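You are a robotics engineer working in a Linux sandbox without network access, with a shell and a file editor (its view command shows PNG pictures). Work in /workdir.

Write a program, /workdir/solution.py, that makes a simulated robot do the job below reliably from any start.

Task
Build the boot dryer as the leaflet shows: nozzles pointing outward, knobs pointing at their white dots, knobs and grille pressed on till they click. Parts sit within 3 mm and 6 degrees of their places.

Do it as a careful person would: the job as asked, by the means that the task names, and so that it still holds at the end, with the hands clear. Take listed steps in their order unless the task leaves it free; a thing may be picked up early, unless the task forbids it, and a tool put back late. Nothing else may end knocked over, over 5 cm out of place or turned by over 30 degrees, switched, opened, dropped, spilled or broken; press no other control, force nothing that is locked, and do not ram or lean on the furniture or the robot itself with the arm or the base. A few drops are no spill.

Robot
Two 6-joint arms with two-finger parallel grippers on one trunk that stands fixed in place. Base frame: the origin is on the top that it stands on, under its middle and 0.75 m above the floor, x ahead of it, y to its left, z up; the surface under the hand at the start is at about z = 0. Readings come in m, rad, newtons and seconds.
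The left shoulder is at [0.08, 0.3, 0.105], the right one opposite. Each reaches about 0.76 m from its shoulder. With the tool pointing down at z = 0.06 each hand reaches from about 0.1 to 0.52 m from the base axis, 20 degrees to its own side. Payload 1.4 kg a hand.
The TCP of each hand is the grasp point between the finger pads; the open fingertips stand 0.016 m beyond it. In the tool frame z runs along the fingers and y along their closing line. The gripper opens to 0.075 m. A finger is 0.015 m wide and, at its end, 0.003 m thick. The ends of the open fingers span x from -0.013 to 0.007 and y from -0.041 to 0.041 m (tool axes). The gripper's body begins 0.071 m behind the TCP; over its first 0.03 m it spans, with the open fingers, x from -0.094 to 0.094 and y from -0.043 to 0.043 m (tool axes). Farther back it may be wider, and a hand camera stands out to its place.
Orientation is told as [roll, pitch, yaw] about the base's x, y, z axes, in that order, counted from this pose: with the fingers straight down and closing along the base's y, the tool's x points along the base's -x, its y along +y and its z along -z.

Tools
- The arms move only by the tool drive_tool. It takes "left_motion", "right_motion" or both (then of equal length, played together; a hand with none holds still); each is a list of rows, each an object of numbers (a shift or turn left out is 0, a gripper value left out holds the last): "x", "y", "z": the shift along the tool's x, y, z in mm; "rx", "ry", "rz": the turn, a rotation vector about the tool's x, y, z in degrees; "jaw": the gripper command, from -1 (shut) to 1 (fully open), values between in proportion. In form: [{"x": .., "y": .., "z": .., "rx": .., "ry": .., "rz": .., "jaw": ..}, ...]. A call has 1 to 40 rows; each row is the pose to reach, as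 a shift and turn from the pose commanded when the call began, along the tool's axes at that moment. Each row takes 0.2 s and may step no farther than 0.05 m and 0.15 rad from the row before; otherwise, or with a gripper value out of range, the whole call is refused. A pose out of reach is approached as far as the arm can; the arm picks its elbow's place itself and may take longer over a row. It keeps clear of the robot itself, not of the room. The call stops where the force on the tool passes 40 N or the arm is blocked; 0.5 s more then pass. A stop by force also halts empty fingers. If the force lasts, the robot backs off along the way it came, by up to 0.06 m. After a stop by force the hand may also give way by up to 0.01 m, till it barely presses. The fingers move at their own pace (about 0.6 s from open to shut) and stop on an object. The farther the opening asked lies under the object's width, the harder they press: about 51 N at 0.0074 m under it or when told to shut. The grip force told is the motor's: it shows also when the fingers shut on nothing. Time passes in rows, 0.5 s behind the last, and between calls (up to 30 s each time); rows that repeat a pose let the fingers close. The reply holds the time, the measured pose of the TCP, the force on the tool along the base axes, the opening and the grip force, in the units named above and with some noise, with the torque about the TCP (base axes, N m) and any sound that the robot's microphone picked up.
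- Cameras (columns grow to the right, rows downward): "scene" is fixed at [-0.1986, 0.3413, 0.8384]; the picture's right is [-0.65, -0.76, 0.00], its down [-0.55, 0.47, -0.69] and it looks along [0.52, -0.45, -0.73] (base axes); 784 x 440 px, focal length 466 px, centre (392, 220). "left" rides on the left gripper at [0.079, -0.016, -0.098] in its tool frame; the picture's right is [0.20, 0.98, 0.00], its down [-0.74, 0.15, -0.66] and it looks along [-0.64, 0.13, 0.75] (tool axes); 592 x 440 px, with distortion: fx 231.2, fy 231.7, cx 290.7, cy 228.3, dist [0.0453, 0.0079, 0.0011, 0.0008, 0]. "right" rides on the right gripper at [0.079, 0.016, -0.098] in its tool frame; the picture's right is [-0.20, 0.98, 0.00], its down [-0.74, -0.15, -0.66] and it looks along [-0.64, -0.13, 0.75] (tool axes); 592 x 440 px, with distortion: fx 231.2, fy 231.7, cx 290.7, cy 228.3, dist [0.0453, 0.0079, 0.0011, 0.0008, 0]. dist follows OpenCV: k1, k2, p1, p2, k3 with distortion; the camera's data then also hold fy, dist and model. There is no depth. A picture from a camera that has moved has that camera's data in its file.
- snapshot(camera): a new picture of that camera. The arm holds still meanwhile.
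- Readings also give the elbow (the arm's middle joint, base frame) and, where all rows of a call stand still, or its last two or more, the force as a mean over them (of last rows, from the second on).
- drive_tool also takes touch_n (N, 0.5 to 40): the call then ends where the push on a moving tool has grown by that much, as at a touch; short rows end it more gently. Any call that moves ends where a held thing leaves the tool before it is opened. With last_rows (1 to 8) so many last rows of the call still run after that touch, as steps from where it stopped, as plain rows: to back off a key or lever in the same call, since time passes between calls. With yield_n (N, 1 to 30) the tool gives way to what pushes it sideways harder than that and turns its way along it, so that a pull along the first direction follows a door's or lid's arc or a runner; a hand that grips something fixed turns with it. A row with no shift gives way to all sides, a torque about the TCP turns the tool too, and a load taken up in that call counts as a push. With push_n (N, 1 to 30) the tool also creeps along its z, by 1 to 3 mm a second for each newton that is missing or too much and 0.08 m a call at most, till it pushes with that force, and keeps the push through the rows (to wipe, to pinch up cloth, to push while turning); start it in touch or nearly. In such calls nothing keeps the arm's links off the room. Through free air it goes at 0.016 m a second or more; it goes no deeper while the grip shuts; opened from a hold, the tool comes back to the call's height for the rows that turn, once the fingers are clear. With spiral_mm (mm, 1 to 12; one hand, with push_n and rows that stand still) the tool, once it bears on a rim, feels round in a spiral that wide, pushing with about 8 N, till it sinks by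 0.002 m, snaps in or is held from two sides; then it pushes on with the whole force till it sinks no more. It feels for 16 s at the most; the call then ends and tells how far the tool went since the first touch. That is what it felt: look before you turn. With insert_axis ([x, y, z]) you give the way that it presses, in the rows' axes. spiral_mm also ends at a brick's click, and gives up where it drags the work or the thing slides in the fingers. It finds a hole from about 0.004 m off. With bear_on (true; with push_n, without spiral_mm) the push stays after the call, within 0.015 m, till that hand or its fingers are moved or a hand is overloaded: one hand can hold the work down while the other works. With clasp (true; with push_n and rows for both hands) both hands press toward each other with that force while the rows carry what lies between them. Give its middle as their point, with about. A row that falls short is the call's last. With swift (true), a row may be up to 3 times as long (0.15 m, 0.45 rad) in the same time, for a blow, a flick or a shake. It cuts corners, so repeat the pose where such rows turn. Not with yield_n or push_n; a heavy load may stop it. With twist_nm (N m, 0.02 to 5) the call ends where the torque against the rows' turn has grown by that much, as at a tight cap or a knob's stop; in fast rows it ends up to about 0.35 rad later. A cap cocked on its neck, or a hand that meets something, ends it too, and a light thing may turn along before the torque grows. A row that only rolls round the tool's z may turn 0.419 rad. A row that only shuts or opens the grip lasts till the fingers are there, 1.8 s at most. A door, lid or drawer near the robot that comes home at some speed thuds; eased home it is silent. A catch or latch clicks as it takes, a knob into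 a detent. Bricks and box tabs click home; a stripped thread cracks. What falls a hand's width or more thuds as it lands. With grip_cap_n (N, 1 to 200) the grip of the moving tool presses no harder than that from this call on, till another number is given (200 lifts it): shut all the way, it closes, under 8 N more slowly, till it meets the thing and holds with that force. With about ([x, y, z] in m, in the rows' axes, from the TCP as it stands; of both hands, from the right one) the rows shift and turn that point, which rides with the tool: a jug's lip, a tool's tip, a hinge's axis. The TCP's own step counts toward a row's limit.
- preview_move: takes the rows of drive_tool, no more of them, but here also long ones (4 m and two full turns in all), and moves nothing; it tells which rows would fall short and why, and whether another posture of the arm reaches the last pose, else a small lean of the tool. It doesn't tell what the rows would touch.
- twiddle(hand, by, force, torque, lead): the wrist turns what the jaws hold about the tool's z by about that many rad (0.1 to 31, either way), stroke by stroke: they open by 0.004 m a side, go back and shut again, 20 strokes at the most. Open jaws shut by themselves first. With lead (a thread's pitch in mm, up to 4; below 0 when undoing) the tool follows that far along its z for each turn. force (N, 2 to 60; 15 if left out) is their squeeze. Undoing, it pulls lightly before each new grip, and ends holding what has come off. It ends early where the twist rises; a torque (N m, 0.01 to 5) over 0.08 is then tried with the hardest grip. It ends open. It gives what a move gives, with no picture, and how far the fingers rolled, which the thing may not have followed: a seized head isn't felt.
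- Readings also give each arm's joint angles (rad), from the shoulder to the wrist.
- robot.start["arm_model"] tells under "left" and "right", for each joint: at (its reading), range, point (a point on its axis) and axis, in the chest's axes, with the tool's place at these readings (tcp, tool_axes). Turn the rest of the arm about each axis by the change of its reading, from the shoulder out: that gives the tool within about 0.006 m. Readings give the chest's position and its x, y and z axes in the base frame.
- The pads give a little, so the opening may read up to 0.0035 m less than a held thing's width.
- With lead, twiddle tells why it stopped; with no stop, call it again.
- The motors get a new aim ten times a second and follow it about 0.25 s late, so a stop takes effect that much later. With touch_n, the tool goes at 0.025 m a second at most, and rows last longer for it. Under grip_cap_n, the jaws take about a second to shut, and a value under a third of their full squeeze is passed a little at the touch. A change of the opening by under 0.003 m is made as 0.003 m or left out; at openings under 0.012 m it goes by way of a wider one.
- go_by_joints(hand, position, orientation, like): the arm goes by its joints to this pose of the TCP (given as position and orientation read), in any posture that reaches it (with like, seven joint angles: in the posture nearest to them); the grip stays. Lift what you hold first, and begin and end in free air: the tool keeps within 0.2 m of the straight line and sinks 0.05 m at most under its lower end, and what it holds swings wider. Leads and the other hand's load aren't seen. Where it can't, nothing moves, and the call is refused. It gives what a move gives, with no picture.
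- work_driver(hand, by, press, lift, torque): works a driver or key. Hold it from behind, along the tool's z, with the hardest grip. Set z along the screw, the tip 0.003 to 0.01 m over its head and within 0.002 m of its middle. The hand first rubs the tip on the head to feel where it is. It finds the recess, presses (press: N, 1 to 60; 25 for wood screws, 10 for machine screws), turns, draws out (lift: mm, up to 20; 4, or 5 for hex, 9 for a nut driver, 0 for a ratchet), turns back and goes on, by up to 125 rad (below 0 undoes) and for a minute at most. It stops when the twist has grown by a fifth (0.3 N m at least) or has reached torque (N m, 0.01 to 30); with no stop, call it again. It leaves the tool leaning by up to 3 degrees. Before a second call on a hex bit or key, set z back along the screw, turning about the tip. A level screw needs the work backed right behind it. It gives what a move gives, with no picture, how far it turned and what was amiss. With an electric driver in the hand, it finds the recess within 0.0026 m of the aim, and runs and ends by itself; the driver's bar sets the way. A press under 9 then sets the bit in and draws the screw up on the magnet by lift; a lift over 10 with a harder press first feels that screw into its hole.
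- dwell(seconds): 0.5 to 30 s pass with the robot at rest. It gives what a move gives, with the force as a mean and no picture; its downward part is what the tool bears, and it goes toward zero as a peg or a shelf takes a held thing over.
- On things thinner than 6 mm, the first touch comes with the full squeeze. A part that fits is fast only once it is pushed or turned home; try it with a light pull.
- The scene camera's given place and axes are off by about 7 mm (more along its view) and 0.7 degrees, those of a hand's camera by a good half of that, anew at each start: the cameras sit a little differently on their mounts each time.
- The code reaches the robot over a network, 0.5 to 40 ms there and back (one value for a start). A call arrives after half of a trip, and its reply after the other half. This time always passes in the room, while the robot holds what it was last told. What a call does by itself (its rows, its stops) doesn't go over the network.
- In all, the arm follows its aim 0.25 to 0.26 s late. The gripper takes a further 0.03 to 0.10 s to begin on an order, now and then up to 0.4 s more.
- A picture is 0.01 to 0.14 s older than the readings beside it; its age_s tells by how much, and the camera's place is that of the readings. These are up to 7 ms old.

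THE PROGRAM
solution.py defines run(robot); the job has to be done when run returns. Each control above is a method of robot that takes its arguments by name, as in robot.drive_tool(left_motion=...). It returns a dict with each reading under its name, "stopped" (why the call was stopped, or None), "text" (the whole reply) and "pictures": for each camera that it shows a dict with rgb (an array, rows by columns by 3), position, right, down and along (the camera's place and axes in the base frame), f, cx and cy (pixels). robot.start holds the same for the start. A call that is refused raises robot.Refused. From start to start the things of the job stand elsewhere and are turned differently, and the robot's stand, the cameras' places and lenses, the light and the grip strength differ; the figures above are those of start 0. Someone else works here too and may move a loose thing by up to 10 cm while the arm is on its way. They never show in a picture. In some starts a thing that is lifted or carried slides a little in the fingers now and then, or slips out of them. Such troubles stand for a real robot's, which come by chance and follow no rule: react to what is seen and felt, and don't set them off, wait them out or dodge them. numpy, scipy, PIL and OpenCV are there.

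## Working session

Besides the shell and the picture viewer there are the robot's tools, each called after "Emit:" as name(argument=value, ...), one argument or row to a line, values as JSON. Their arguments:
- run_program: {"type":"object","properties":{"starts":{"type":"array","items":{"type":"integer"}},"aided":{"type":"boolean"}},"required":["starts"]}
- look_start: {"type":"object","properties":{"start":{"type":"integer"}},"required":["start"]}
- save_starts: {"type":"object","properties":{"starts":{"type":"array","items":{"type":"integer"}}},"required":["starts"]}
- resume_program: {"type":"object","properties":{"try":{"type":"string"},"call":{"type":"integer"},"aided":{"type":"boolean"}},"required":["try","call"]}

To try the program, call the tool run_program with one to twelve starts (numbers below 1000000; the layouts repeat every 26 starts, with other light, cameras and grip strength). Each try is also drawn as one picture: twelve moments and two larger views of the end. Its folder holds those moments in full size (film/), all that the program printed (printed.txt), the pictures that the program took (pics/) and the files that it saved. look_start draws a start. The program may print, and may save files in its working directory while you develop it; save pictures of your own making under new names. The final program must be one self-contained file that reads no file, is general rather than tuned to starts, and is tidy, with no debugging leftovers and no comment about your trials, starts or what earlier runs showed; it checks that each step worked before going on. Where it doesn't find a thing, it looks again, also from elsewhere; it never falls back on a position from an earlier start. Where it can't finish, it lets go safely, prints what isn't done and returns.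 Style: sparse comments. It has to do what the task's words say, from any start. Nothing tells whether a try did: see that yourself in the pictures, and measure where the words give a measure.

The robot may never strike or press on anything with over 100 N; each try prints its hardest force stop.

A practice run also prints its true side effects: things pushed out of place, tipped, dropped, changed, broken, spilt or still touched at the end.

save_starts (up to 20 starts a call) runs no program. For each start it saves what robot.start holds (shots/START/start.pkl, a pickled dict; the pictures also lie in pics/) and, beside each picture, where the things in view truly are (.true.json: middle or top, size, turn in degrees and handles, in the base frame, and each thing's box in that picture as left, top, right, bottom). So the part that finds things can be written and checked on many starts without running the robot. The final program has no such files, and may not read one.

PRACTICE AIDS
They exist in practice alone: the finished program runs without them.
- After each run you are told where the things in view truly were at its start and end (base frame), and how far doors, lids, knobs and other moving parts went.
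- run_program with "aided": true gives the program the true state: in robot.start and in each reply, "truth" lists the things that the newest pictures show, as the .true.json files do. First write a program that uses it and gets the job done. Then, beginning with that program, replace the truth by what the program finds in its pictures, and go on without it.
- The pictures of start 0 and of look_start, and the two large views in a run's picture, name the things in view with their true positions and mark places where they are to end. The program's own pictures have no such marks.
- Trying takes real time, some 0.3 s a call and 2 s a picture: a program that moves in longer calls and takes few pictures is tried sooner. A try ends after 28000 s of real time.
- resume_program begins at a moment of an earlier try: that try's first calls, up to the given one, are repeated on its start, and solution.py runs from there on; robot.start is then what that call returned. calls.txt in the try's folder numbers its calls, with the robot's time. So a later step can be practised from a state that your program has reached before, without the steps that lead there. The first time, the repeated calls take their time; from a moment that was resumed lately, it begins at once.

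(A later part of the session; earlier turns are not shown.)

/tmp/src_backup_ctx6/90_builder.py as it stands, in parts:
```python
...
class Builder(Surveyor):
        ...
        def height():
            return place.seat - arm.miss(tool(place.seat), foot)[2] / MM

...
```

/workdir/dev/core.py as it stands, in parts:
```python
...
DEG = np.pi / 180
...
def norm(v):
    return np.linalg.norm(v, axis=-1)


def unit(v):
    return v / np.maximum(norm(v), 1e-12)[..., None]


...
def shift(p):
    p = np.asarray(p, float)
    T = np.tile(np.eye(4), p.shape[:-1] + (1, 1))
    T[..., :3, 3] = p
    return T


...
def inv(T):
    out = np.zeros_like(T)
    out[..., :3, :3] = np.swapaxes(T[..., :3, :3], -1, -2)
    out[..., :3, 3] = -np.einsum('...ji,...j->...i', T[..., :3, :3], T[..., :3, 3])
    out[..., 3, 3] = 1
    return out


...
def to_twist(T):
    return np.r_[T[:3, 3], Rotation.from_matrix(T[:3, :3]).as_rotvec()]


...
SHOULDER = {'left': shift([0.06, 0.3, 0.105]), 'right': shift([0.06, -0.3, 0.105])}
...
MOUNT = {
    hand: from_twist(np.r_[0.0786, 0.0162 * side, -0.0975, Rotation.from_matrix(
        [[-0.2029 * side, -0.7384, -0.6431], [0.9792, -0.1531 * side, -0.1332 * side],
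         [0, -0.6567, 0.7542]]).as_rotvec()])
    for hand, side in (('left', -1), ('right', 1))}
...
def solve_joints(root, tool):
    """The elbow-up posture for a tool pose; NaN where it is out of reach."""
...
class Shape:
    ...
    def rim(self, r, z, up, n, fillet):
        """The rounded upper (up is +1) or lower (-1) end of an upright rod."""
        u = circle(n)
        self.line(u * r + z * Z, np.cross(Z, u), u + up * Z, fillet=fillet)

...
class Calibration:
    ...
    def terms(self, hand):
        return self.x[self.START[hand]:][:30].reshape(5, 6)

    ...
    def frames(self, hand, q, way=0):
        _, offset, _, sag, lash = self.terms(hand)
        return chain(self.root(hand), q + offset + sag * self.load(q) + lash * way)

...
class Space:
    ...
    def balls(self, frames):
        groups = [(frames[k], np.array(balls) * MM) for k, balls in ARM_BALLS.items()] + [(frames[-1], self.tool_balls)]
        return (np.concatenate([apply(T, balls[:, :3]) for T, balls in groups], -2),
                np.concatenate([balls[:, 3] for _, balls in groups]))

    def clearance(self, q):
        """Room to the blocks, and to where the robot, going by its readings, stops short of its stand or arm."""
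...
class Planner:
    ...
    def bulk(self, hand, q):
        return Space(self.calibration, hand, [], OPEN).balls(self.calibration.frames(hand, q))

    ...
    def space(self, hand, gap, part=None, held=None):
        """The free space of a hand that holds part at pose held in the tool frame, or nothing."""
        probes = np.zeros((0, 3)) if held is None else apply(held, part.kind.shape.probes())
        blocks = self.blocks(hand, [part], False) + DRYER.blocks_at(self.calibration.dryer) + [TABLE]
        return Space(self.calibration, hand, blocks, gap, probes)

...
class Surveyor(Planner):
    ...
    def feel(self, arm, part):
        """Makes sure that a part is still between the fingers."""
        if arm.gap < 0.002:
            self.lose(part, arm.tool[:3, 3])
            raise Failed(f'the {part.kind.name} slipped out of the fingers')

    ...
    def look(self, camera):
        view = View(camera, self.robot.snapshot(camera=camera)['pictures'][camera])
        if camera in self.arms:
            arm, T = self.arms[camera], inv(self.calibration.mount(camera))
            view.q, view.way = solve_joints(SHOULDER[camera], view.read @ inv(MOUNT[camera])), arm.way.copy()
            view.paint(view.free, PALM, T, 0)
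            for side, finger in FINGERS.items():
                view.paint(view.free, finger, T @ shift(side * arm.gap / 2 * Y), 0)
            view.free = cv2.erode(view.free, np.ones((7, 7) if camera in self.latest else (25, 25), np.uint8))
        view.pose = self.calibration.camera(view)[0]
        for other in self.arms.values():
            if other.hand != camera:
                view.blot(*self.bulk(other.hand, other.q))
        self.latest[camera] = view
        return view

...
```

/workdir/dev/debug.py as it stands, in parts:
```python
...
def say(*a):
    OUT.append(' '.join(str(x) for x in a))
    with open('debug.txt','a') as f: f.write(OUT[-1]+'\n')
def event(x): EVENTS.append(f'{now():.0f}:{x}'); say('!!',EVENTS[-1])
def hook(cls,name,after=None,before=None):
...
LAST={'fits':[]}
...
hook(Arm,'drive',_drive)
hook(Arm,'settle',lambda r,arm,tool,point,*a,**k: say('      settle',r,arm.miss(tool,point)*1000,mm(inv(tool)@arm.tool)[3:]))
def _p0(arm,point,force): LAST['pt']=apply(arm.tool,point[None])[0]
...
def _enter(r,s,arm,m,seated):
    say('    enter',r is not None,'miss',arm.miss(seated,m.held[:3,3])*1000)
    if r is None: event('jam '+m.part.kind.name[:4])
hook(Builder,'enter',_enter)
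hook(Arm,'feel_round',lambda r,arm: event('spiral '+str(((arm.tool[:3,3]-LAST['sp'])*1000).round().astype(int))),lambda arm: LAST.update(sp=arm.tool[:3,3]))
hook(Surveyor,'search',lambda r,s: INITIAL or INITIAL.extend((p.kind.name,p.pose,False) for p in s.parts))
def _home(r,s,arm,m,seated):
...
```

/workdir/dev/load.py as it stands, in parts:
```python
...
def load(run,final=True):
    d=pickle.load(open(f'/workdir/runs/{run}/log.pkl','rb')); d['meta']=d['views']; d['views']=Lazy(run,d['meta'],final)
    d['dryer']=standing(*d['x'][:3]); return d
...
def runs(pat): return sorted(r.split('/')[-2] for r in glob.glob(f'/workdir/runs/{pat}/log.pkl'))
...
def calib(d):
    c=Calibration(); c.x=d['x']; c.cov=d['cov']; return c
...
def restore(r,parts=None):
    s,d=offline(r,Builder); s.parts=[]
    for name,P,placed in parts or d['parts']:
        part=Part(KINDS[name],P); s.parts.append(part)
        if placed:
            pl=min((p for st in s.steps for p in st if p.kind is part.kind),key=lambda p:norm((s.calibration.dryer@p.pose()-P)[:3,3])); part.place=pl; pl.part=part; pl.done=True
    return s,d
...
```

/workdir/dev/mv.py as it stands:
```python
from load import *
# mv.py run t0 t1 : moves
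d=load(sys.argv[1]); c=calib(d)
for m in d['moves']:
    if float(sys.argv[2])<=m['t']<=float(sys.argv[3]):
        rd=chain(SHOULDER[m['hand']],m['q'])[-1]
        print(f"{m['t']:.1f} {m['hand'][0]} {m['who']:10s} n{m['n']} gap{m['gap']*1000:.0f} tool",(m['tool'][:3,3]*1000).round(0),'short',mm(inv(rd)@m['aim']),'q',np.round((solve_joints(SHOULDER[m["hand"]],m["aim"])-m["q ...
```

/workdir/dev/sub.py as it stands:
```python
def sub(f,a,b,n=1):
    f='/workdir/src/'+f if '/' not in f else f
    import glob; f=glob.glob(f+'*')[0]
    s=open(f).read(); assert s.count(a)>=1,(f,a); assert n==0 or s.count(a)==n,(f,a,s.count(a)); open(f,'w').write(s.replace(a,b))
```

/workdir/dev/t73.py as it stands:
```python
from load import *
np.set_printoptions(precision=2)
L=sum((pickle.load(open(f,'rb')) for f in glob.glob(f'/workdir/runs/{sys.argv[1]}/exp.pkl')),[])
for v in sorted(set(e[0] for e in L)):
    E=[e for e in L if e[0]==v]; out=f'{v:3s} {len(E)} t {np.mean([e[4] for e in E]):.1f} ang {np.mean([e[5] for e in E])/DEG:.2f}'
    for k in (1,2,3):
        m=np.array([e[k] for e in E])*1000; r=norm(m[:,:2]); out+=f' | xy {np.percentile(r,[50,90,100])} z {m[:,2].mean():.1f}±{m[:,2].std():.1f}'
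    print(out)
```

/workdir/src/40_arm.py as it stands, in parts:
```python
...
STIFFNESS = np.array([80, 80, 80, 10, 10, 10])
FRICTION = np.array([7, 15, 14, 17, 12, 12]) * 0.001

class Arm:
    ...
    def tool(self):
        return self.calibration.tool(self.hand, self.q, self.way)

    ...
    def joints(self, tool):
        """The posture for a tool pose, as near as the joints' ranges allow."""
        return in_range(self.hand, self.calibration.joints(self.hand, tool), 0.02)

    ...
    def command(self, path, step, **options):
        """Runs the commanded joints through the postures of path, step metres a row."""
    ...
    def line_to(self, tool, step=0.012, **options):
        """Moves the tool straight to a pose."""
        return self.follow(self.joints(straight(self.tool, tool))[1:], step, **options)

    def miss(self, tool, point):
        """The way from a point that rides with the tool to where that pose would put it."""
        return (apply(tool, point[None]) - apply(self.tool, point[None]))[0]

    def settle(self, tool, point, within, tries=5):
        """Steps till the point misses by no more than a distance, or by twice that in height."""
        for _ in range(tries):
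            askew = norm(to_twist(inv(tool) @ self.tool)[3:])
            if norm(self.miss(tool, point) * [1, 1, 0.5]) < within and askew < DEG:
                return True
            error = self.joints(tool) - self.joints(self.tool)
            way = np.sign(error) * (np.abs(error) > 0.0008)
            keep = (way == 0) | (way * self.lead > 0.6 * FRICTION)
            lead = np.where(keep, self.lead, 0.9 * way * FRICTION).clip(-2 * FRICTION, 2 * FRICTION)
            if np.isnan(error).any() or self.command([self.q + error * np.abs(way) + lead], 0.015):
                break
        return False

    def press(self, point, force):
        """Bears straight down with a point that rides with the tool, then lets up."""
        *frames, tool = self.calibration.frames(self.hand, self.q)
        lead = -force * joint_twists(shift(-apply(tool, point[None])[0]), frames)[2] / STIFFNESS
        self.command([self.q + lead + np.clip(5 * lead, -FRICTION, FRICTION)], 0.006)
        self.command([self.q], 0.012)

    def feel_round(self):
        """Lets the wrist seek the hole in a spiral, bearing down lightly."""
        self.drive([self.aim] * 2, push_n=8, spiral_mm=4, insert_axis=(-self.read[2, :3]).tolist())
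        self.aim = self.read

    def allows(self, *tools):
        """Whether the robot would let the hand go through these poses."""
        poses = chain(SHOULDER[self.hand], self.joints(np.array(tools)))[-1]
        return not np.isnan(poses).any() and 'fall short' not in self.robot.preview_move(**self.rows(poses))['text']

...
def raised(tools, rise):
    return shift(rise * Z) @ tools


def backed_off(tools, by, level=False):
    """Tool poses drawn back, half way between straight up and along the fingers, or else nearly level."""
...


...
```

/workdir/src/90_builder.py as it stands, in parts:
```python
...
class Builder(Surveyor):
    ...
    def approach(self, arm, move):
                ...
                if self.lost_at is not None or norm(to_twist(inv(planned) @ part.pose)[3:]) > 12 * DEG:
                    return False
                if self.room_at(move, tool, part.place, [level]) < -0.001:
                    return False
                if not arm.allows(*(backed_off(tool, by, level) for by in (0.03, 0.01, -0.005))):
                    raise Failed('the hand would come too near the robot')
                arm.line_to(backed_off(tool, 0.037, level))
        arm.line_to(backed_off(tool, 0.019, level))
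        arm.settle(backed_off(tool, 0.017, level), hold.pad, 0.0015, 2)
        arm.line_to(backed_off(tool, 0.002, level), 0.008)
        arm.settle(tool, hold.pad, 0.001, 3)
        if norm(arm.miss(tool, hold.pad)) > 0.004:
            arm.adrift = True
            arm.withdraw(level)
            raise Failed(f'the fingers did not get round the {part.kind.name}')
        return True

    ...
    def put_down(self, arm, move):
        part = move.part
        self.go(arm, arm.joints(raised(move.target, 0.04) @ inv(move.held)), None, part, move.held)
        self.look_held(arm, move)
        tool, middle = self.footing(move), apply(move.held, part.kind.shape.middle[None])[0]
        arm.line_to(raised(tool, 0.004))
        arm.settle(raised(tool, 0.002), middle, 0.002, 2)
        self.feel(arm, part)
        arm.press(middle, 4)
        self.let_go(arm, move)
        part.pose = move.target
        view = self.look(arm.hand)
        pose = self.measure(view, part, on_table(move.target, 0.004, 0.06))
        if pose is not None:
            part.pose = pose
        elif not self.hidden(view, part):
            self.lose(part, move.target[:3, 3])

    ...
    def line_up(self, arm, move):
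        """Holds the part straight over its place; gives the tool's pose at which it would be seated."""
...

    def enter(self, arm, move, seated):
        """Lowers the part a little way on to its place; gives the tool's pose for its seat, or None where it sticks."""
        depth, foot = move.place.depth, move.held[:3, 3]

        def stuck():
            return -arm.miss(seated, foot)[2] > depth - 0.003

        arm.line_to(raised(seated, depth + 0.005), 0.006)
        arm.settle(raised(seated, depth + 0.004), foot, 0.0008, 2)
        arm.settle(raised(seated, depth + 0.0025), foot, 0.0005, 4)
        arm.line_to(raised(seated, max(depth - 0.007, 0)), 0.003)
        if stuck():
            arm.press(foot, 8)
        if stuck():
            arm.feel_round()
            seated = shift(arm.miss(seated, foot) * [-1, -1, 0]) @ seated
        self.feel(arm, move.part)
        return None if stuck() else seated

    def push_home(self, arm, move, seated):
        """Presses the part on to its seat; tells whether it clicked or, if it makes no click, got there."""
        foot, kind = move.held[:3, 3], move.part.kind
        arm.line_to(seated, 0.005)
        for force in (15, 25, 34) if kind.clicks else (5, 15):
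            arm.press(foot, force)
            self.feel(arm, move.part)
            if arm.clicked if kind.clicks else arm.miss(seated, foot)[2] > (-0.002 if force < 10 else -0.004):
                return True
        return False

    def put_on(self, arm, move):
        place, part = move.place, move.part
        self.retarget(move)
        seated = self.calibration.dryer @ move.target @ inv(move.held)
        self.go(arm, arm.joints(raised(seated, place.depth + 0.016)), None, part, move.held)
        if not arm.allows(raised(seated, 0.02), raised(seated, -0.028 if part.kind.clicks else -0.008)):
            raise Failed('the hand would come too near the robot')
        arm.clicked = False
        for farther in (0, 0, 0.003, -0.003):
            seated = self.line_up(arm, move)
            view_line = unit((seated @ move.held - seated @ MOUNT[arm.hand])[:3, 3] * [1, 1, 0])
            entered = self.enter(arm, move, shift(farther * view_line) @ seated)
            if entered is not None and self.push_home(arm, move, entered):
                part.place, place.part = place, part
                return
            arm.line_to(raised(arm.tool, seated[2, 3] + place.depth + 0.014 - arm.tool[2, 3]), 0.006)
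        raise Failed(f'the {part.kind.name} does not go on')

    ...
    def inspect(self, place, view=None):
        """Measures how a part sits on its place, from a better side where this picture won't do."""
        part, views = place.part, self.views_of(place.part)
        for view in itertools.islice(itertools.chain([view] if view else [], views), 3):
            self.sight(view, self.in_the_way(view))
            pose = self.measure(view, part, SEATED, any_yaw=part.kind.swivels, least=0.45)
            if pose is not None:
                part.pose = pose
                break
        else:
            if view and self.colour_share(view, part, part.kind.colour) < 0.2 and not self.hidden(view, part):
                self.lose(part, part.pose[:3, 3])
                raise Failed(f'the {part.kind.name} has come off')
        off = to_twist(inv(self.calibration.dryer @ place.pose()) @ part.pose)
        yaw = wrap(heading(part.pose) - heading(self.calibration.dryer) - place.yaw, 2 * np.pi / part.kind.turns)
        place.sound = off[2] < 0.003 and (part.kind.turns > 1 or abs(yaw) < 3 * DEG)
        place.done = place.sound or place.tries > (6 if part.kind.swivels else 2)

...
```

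Emit:
run_program(
  starts=[1,120],
)

```text
start 1: the program ran to its end; ended at 535 s after 453 calls; force stops 0; side effects: none; picture: runs/031_start1/film.png
truly, at the start (base frame, m): boot dryer base middle [0.334, -0.008, 0.042], turned -90.0 degrees; cedar scent block middle [0.075, -0.157, 0.023], turned -24.0 degrees; drip cup middle [0.163, 0.492, 0.007], turned -160.0 degrees; long air tube middle [0.205, 0.376, 0.048], turned 133.0 degrees; shoe nozzle middle [0.401, 0.206, 0.04], turned -50.0 degrees; drip cup middle [0.52, -0.288, 0.007], turned 162.0 degrees; long air tube middle [0.115, -0.4, 0.048], turned 87.0 degrees; shoe nozzle middle [0.333, -0.247, 0.04], turned 6.0 degrees; drip cup middle [0.026, 0.157, 0.007], turned 143.0 degrees; long air tube middle [0.53, 0.368, 0.048], turned -32.0 degrees; short extension tube middle [0.362, 0.404, 0.036], turned -73.0 degrees; boot nozzle middle [0.444, 0.342, 0.048], turned 144.0 degrees; drip cup middle [0.404, -0.522, 0.007], turned -23.0 degrees; long air tube middle [0.458, -0.37, 0.048], turned -91.0 degrees; short extension tube middle [0.38, -0.344, 0.036], turned 168.0 degrees; boot nozzle middle [0.314, -0.377, 0.048], turned -93.0 degrees
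truly, at the end (base frame, m): boot dryer base middle [0.334, -0.008, 0.042], turned -90.0 degrees; cedar scent block middle [0.075, -0.157, 0.023], turned -24.0 degrees; drip cup middle [0.163, 0.492, 0.007], turned -160.0 degrees; long air tube middle [0.205, 0.376, 0.048], turned 133.0 degrees; shoe nozzle middle [0.401, 0.206, 0.04], turned -50.0 degrees; drip cup middle [0.52, -0.288, 0.007], turned 162.0 degrees; long air tube middle [0.115, -0.4, 0.048], turned 87.0 degrees; shoe nozzle middle [0.333, -0.247, 0.04], turned 6.0 degrees; drip cup middle [0.026, 0.157, 0.007], turned 143.0 degrees; long air tube middle [0.53, 0.368, 0.048], turned -32.0 degrees; short extension tube middle [0.362, 0.404, 0.036], turned -73.0 degrees; boot nozzle middle [0.444, 0.342, 0.048], turned 144.0 degrees; drip cup middle [0.404, -0.522, 0.007], turned -23.0 degrees; long air tube middle [0.458, -0.37, 0.048], turned -91.0 degrees; short extension tube middle [0.38, -0.344, 0.036], turned 168.0 degrees; boot nozzle middle [0.314, -0.377, 0.048], turned -93.0 degrees

start 120: the program ran to its end; ended at 564 s after 451 calls; force stops 0; side effects: none; picture: runs/031_start120/film.png
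truly, at the start (base frame, m): boot dryer base middle [0.341, -0.088, 0.042], turned -81.0 degrees; dryer air filter middle [0.013, 0.124, 0.014], turned 104.0 degrees; cedar scent block middle [0.379, -0.599, 0.023], turned 148.0 degrees; drip cup middle [0.109, 0.024, 0.007], turned -93.0 degrees; long air tube middle [0.554, 0.193, 0.048], turned -32.0 degrees; shoe nozzle middle [0.259, 0.186, 0.04], turned 124.0 degrees; drip cup middle [0.426, -0.51, 0.007], turned 69.0 degrees; long air tube middle [0.447, -0.345, 0.048], turned -100.0 degrees; shoe nozzle middle [0.308, -0.352, 0.04], turned 129.0 degrees; drip cup middle [0.158, 0.216, 0.007], turned 30.0 degrees; long air tube middle [0.411, 0.237, 0.048], turned -169.0 degrees; short extension tube middle [0.335, 0.35, 0.036], turned 35.0 degrees; boot nozzle middle [0.412, 0.384, 0.048], turned -5.0 degrees; long air tube middle [0.337, -0.476, 0.048], turned 102.0 degrees; short extension tube middle [0.609, -0.331, 0.036], turned -150.0 degrees; dryer intake grille middle [0.417, 0.154, 0.011], turned -148.0 degrees
truly, at the end (base frame, m): boot dryer base middle [0.341, -0.088, 0.042], turned -81.0 degrees; dryer air filter middle [0.013, 0.124, 0.014], turned 104.0 degrees; cedar scent block middle [0.379, -0.599, 0.023], turned 148.0 degrees; drip cup middle [0.109, 0.024, 0.007], turned -93.0 degrees; long air tube middle [0.554, 0.193, 0.048], turned -32.0 degrees; drip cup middle [0.426, -0.51, 0.007], turned 69.0 degrees; long air tube middle [0.447, -0.345, 0.048], turned -100.0 degrees; shoe nozzle middle [0.308, -0.352, 0.04], turned 129.0 degrees; long air tube middle [0.411, 0.237, 0.048], turned -169.0 degrees; short extension tube middle [0.335, 0.35, 0.036], turned 35.0 degrees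; boot nozzle middle [0.412, 0.384, 0.048], turned -5.0 degrees; drip cup middle [0.164, -0.409, 0.007], turned 16.0 degrees; long air tube middle [0.337, -0.476, 0.048], turned 102.0 degrees; short extension tube middle [0.609, -0.331, 0.036], turned -150.0 degrees; boot nozzle middle [0.289, -0.576, 0.048], turned 112.0 degrees; dryer intake grille middle [0.417, 0.154, 0.011], turned -148.0 degrees
```

```bash
cd /workdir/dev; python3 t73.py '031_*'
```

```text
A   28 t 6.2 ang 0.35 | xy [0.87 1.54 1.88] z -3.5±1.5 | xy [1.07 1.97 2.09] z -2.5±1.1 | xy [1.12 1.72 2.18] z 2.6±1.3
B   28 t 2.9 ang 0.52 | xy [1.06 1.83 2.63] z -1.3±1.5 | xy [0.53 0.69 0.8 ] z -2.4±0.7 | xy [1.02 1.45 3.57] z 3.3±1.0
Bk  28 t 2.9 ang 0.44 | xy [1.18 2.19 2.43] z -1.0±1.5 | xy [0.46 0.64 0.74] z -2.2±0.6 | xy [1.06 1.95 2.72] z 2.7±1.2
C   28 t 3.7 ang 0.16 | xy [1.03 1.58 2.01] z -1.3±1.5 | xy [0.41 0.67 1.  ] z -2.1±0.6 | xy [0.88 1.61 2.43] z 2.7±1.1
D   28 t 1.1 ang 0.40 | xy [1.22 1.9  2.1 ] z -1.4±1.6 | xy [1.22 1.9  2.1 ] z -1.4±1.6 | xy [1.06 1.76 2.3 ] z 3.1±1.6
```

```bash
cd /workdir; cp /tmp/solution_wrapper.py solution.py; cp -r src /tmp/src_backup_ctx9; cd dev; python3 - <<'EOF'
from sub import sub
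sub('40',"FRICTION = np.array([7, 15, 14, 17, 12, 12]) * 0.001","FRICTION = np.array([5.5, 12.5, 14, 12.5, 11, 11]) * 0.001")
s=open('/workdir/src/40_arm.py').read()
a=s.index("    def settle("); b=s.index("    def press(")
s=s[:a]+'''    def settle(self, tool, point, within, tries):
        """Steps till the point misses by no more than a distance, which grows with each try and counts less in height."""
        for k in range(tries):
            askew = norm(to_twist(inv(tool) @ self.tool)[3:])
            if norm(self.miss(tool, point) * [1, 1, 0.4]) < within * (1 + 0.2 * k) and askew < DEG:
                return True
            error = self.joints(tool) - self.joints(self.tool)
            way = np.sign(error) * (np.abs(error) > 0.0015)
            lead = self.lead / FRICTION
            lead = FRICTION * np.where(way == 0, lead.clip(-0.7, 0.7), way * (way * lead).clip(0.85, 1.4))
            if np.isnan(error).any() or self.command([self.q + error * np.abs(way) + lead], 0.015):
                break
        return False

'''+s[b:]
a=s.index("    def feel_round("); b=s.index("    def allows(")
s=s[:a]+s[b:]
open('/workdir/src/40_arm.py','w').write(s)
sub('80',"view.q, view.way = solve_joints(SHOULDER[camera], view.read @ inv(MOUNT[camera])), arm.way.copy()","view.q, view.way = arm.q, arm.way")
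s=open('/workdir/src/90_builder.py').read()
a=s.index("    def enter("); b=s.index("    def push_home(")
s=s[:a]+'''    def enter(self, arm, move, seated):
        """Lowers the part a little way on to its place; tells whether it got past the rim."""
        depth, foot = move.place.depth, move.held[:3, 3]

        def entered():
            return -arm.miss(seated, foot)[2] < depth - 0.003

        arm.line_to(raised(seated, depth + 0.0035), 0.006)
        arm.settle(raised(seated, depth + 0.0022), foot, 0.0005, 9)
        arm.line_to(raised(seated, max(depth - 0.007, 0)), 0.003)
        for _ in range(4):
            if not entered():
                arm.settle(raised(seated, depth - 0.005), foot, 0, 1)
        if not entered():
            arm.press(foot, 8)
        self.feel(arm, move.part)
        return entered()

'''+s[b:]
open('/workdir/src/90_builder.py','w').write(s)
sub('90','''        for farther in (0, 0, 0.003, -0.003):
            seated = self.line_up(arm, move)
            view_line = unit((seated @ move.held - seated @ MOUNT[arm.hand])[:3, 3] * [1, 1, 0])
            entered = self.enter(arm, move, shift(farther * view_line) @ seated)
            if entered is not None and self.push_home(arm, move, entered):
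''','''        for farther in (0, 0, 0.002, -0.002):
            seated = self.line_up(arm, move)
            view_line = unit((seated @ move.held - seated @ MOUNT[arm.hand])[:3, 3] * [1, 1, 0])
            seated = shift(farther * view_line) @ seated
            if self.enter(arm, move, seated) and self.push_home(arm, move, seated):
''')
sub('90',"arm.settle(backed_off(tool, 0.017, level), hold.pad, 0.0015, 2)","arm.settle(backed_off(tool, 0.018, level), hold.pad, 0.0015, 3)")
sub('90',"arm.line_to(backed_off(tool, 0.002, level), 0.008)\n        arm.settle(tool, hold.pad, 0.001, 3)","arm.line_to(backed_off(tool, 0.001, level), 0.008)\n        arm.settle(tool, hold.pad, 0.001, 7)")
sub('90',"arm.settle(raised(tool, 0.002), middle, 0.002, 2)","arm.settle(raised(tool, 0.002), middle, 0.0015, 4)")
sub('90',"(part.kind.turns > 1 or abs(yaw) < 3 * DEG)","(part.kind.turns == 36 or abs(yaw) < 3 * DEG)")
sub('/workdir/dev/debug.py',"""    say('    enter',r is not None,'miss',arm.miss(seated,m.held[:3,3])*1000)
    if r is None: event""","""    say('    enter',r,'miss',arm.miss(seated,m.held[:3,3])*1000)
    if not r: event""")
sub('/workdir/dev/debug.py',"""hook(Arm,'feel_round',lambda r,arm: event('spiral '+str(((arm.tool[:3,3]-LAST['sp'])*1000).round().astype(int))),lambda arm: LAST.update(sp=arm.tool[:3,3]))\n""","")
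sub('/workdir/dev/debug.py',"say('      settle',r,","say('      nudge' if a[0]==0 else '      settle',r,")
EOF
cd ..; python3 build.py; grep -n 'read' src/*.py | grep -v 'self.read\|spread\|reading' ; awk '/^791|lose extension in feel/{f=1} f&&n++<42' runs/028_start108/debug.txt | grep -v 'review\|settle' | cut -c1-170
```

```text
2384 lines
src/30_calibration.py:26:        """Takes the fingertips' read position at a posture to be right within an error."""
src/30_calibration.py:75:            return view.read @ from_twist(self.x[k:k + 6]), J
src/30_calibration.py:101:        camera = SimpleNamespace(camera=view.camera, read=view.read, q=view.q, way=view.way)
!! 791:lose extension in feel
!! 791:F n slipped out of the fingers@go
801s detect: missing [] doubtful 14561 views [119, 120, 121] [('extension', [469.0, -345.0, 18.0], 89)]
801s CARRY extension right place from [ 469. -345.] to [ 68. -85.] yaw 40 tilt 48 w 38 score 80 keep 17 wall 896
    measure 122 approach extension [ 0.2  1.6  0.1  0.5  0.3 -0. ] 0.64 117
    measure 123 approach extension [-0.4 -0.5  0.2 -0.1 -0.4 -0. ] 0.65 91
    grasp gap -1.5 force 57.4
    held 124 True [ 1.  -0.5  0.8 -0.3 -1.4 -0. ] 0.72 69
    held 125 True [ 0.1 -0.  -0.  -0.2 -0.1 -0. ] 0.71 69
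    sight 125 right False [-0.2  0.  -0.2  0.   0.  -0. ] 0.77 25
    measure 125 goal air tube [ 0.3  0.5 -1.1  0.   0.  -0. ] 0.72 77
      press 8 [ -4.8  -2.9 -15.7] z 143.0 F [2.7, 1.7, 5.6] False
    enter True miss [ 2.   1.2 -4.7]
      press 5 [-0.3  1.1 -0.4] z 138.8 F [-0.2, -0.1, 6.6] False
    home True miss [-1.5 -0.9 -0.5]
    sight 126 right False [-0.5  0.1 -0.2  0.   0.1  0. ] 0.78 26
    measure 126 inspect extension [-0.5  0.8 -0.4 -0.1 -0.1 -0. ] 0.73 102
    inspect extension [-0.3 -0.9 -0.4  0.1 -0.1  0. ] sound True
852s CARRY extension left place from [183. 298.] to [68. 85.] yaw 40 tilt 24 w 38 score 73 keep 17 wall 975
    measure 128 approach extension [-0.5  0.2 -0.7  0.  -0.   0. ] 0.78 114
!! 861:F ould come too near the robot@g
861s CARRY extension left place from [183. 298.] to [68. 85.] yaw -140 tilt 24 w 38 score 72 keep 17 wall 984
    measure 130 approach extension [ 0.5  0.6 -0.8 -0.1  0.   0. ] 0.74 121
!! 870:F ould come too near the robot@g
870s CARRY extension left place from [183. 299.] to [68. 85.] yaw 90 tilt 36 w 38 score 69 keep 17 wall 992
    measure 132 approach extension [-0.8 -1.4  0.6  0.1  0.1 -0. ] 0.78 102
!! 879:F ould come too near the robot@g
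879s CARRY extension left place from [182. 297.] to [68. 85.] yaw -70 tilt 18 w 38 score 67 keep 17 wall 1002
    measure 134 approach extension [ 1.4  0.2 -0.9 -0.  -0.1 -0. ] 0.68 120
!! 886:F ould come too near the robot@g
886s CARRY extension left place from [184. 297.] to [68. 85.] yaw -160 tilt 36 w 38 score 67 keep 17 wall 1011
    measure 136 approach extension [-1.2  1.   0.6 -0.1 -0.  -0. ] 0.73 103
!! 890:F ould come too near the robot@g
890s CARRY extension right place from [183. 298.] to [68. 85.] yaw -50 tilt 48 w 38 score 64 keep 17 wall 1017
    measure 138 approach extension [ 0.6 -1.7 -0.9 -0.1  0.   0. ] 0.74 121
    measure 139 approach extension [ 0.   0.4 -0.3 -0.   0.   0. ] 0.57 116
```

```bash
cd /workdir; grep -B4 -A3 'held up' runs/028_start125/debug.txt | cut -c1-170; cd dev; python3 mv.py 028_start125 225 242 | cut -c1-190; cd ..;  grep -B12 -A14 'held boot nozzle #148' runs/028_start123/debug.txt | grep -v 'review' | cut -c1-170; grep -B6 -A6 'GUARD' runs/028_start124/debug.txt | cut -c1-170
```

```text
    sight 38 left True [ 0.1 -0.2  0.2 -0.  -0.   0.1] 0.68 299
    measure 38 inspect filter [-0.3 -0.3  0.3  0.1 -0.1 -0. ] 0.79 82
    inspect filter [-0.3 -0.3  0.3  0.1 -0.1 -0. ] sound True
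229s CARRY grille right place from [300. 100.] to [30.  0.] yaw 0 tilt 12 w 60 score 85 keep 17 wall 213
!! 241:F the arm was held up@approach
241s CARRY grille right place from [300. 100.] to [30.  0.] yaw 0 tilt 12 w 60 score 85 keep 17 wall 222
    measure 41 approach grille [-3.6  6.5  0.2  0.1  0.  -0. ] 0.94 212
    measure 41 review shoe nozzle [-1.5  0.7  0.9 -0.1 -0.   1.5] 0.84 45
225.8 l command    n5 gap5 tool [ 313. -123.   70.] short [ 0.6 -1.   1.5  0.   0.3  0.2] q [-3  4 -1  2 -2  2] [-998  701 1088  972  183  357] F [-1.0, 1.0, 0.0] 
226.7 l jaws       n2 gap20 tool [ 313. -123.   69.] short [ 0.1 -0.6  1.3 -0.1  0.3  0.2] q [-3  5 -5  3 -4  1] [-998  700 1092  970  185  358] F [1.5, -2.4, 1.2] 
229.0 l command    n9 gap20 tool [ 310. -112.  114.] short [ -2.9   2.3 -11.6  -0.1  -1.    0.5] q [  8 -12 -23  21   8  13] [-988  688  928 1167  185  367] F [-0.5, 0.6, -1.8] 
234.3 l command    n18 gap20 tool [257. 299. 312.] short [ 5.4  3.3  2.7 -0.7  0.6 -0.7] q [21 -8 23 -4  6 -1] [ -14 -707 1741 1150  -18  -11] F [-0.2, -1.3, 1.5] 
238.7 r command    n19 gap54 tool [308. 139. 142.] short [ 16.2 -25.2   0.9   6.5   2.9  -1.1] q [  7   5  14 110  11  13] [1090  876  444 1421  198 1066] F [-1.5, -3.3, -2.9] 
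240.6 r command    n3 gap54 tool [304. 131. 128.] short [  7.7 -18.8 -14.7   3.4   1.9  -0.8] q [  1 -26   0  95   0   1] [1089  876  486 1436  197 1067] F [3.0, 3.6, 0.4] 
    home True miss [-1.4 -1.1 -1. ]
    sight 143 right False [-1.2 -0.5 -0.5 -0.1  0.2  0. ] 0.32 18
    measure 143 inspect boot nozzle [-1.9 -0.3 -2.3  0.   0.1  2.5] 0.88 78
    inspect boot nozzle [-1.9 -0.1 -2.3  0.   0.1 -2.8] sound True
1019s CARRY boot nozzle right relay from [ 483. -369.] to [ 183. -210.] yaw -75 tilt 18 w 38 score 41 keep 17 wall 1289
    measure 145 approach boot nozzle [-0.7  0.3 -0.2 -0.   0.1  0.3] 0.73 82
    measure 146 approach boot nozzle [-0.1  0.4  0.2  0.   0.  -0.1] 0.74 81
      settle True [ 0.5 -0.  -2.8] [-0.  -0.6  0. ]
      settle True [-0.2 -0.1  1.5] [ 0.   0.1 -0. ]
    grasp gap -0.9 force 52.8
    held 147 True [-1.  -0.2 -0.1 -0.3  0.5 -0.1] 0.71 33
    held 148 True [-15.7  -3.   -0.1  -7.7  40.3   0.4] 0.79 56
!! 1043:held boot nozzle #148 True [-15.7  -3.   -0.1  -7.7  40.3   0.4]
!! 1043:F  to set the boot nozzle down@put_down
    held 149 True [-0.5  0.   0.1  0.3 -0.3 -1.7] 0.82 55
      settle True [-1.   0.6 -1. ] [ 0.  -0.1  0.1]
      press 4 [-1.3  0.1 -3.6] z 45.2 F [1.2, 0.2, 6.6] True
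    measure 150 put_down boot nozzle [-8.5  0.3 -0.3 -0.  -0.   0. ] 0.82 81
1060s CARRY boot nozzle right relay from [ 475. -364.] to [ 214. -213.] yaw -52 tilt 12 w 38 score 41 keep 17 wall 1333
    measure 152 approach boot nozzle [ 1.1  0.4  0.1  0.   0.1 -0.1] 0.74 82
    measure 153 approach boot nozzle [-0.4  0.6  0.   0.   0.  -0.2] 0.72 81
      settle True [ 0.5  0.6 -0.3] [ 0.2 -0.1 -0. ]
      settle True [0.4 0.1 0.7] [-0.1  0.1  0.1]
    grasp gap -0.6 force 53.2
    held 154 True [ 1.9  0.1 -0.   0.1  0.1  0. ] 0.72 31
    held 155 True [-0.1  0.   0.1  0.   0.1 -0. ] 0.68 31
      settle True [-0.1  0.2  0.8] [-0.   0.1  0.3]
    inspect drip cup [-0.2  0.7  0.6 -0.1 -0.1  0. ] sound True
1151s CARRY drip cup left place from [178. 300.] to [68. 85.] yaw 0 tilt -12 w 60 score 67 keep 17 wall 1298
    measure 136 approach drip cup [ 0.4 -0.3  1.   0.  -0.   0. ] 0.86 192
    measure 136 review air tube [-3.2 -1.7  0.7  0.3 -0.1  0. ] 0.78 125
    measure 137 approach drip cup [-0.4 -0.4 -0.1  0.   0.  -0. ] 0.8 192
      settle True [ 1.2  0.2 -1. ] [-0.5 -0.1 -0. ]
!! 1166:GUARD line_to
      text ["left hand out of reach, approached as far as the arm can: row 1 (row 1: the arm would meet the robot's body; short by 0.005 m and 0.017 rad)"]
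      settle False [-2.   0.3 -0.4] [0.6 0.  0.2]
    grasp gap -2.5 force 59.1
    held 138 True [-0.1  0.5 -0.5  0.  -0.   0. ] 0.53 166
    held 139 True [-0.  -0.2  0.3 -0.3  0.1  0. ] 0.7 165
    sight 139 left True [ 0.9  0.1  0.2 -0.1 -0.1 -0. ] 0.7 121
```

```bash
cd /workdir/dev; cat > t74.py <<'EOF'
from load import *
np.set_printoptions(precision=0)
for r in runs('028_*'):
    d=load(r); c=calib(d)
    print(r[9:],*[(h[0],c.terms(h)[1]*1000,'max q4',round(max(m['q'][3] for m in d['moves'] if m['hand']==h),2)) for h in SHOULDER])
s,d=restore('028_start125',load('028_start125')['initial'])
q=np.array([1090,876,444,1421,198,1066])*0.001
sp=s.space('right',0.054); C,R=sp.balls(s.calibration.frames('right',q))
C2,R2=s.bulk('left',np.array([-14,-707,1741,1150,-18,-11])*0.001)
D=norm(C[:,None]-C2)-R[:,None]-R2; i,j=np.unravel_index(D.argmin(),D.shape); print(D.min()*1000,C[i]*1000,R[i],C2[j]*1000,R2[j],sp.clearance(q[None])*1000)
EOF
python3 t74.py; ls ../runs/028_start125/film | head -20
```

```text
108 ('l', array([  2.,   0., -12.,  -2.,  -9.,  22.]), 'max q4', np.float64(1.52)) ('r', array([  1.,  -1.,   3., -24., -16., -70.]), 'max q4', np.float64(1.53))
110 ('l', array([  7.,  -0.,  -9.,  20.,  19., -71.]), 'max q4', np.float64(1.49)) ('r', array([ -6.,   6.,  -8.,  10., -20.,  -5.]), 'max q4', np.float64(1.53))
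118 ('l', array([ 7.,  4., -7., 39., 13., 41.]), 'max q4', np.float64(1.49)) ('r', array([  2.,   7.,  -3., -27., -15.,  34.]), 'max q4', np.float64(1.53))
120 ('l', array([  2.,   5.,  -2.,  -2.,  -4., -28.]), 'max q4', np.float64(1.48)) ('r', array([ -0.,  -3.,  -7., -48., -19.,  94.]), 'max q4', np.float64(1.53))
123 ('l', array([  6.,   6., -12., -79.,  41., -22.]), 'max q4', np.float64(1.53)) ('r', array([ -1.,   2.,  16., -24.,  -1.,  16.]), 'max q4', np.float64(1.52))
124 ('l', array([ 3.,  3., -1., 22., 12., 70.]), 'max q4', np.float64(1.52)) ('r', array([  1.,  -1.,  12., -40.,   5., -21.]), 'max q4', np.float64(1.55))
125 ('l', array([ -1.,   9.,  10., -24.,  -7.,   7.]), 'max q4', np.float64(1.52)) ('r', array([ -2.,   7.,  -4., 104., -23.,  11.]), 'max q4', np.float64(1.49))
126 ('l', array([ 4.,  1.,  5.,  3.,  7., -0.]), 'max q4', np.float64(1.5)) ('r', array([ 11.,   5.,   0.,  -7.,  23., 106.]), 'max q4', np.float64(1.52))
128 ('l', array([ 13.,   2.,  -9., -16.,  40.,  32.]), 'max q4', np.float64(1.52)) ('r', array([ 16.,  12.,   3.,   5.,  46., -73.]), 'max q4', np.float64(1.53))
129 ('l', array([ -6.,  -5.,  -6.,  32., -31., -11.]), 'max q4', np.float64(1.51)) ('r', array([  3.,  10.,   7., -15.,   7., -70.]), 'max q4', np.float64(1.52))
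65.42249398337363 [325. 160. 334.] 0.046 [260. 257. 341.] 0.00605 [26.]
00_0s.png
01_53s.png
02_124s.png
03_196s.png
04_285s.png
05_401s.png
06_591s.png
07_675s.png
08_760s.png
09_852s.png
10_1073s.png
11_1157s.png
```

```bash
cd /workdir; ls; cat build.py; wc -l src/*.py; cat solution.py; cat dev/config.json
```

```text
build.py
d1
dev
pics
runs
shots
solution.py
src
start0
v
import glob,sys
s=''.join(open(f).read() for f in sorted(glob.glob('/workdir/src/*.py')))
open('/workdir/dev/core.py','w').write(s)
if len(sys.argv)>1 and sys.argv[1]=='final': open('/workdir/solution.py','w').write(s)
print(len(s.splitlines()),'lines')
   177 src/00_head.py
   292 src/10_shapes.py
   245 src/20_vision.py
   119 src/30_calibration.py
   167 src/40_arm.py
   130 src/50_space.py
   168 src/60_parts.py
   266 src/65_scene.py
   144 src/70_finding.py
   350 src/80_survey.py
   326 src/90_builder.py
  2384 total
import sys; sys.path.insert(0,'/workdir/dev')
from debug import main
def run(robot): main(robot)
{}
```

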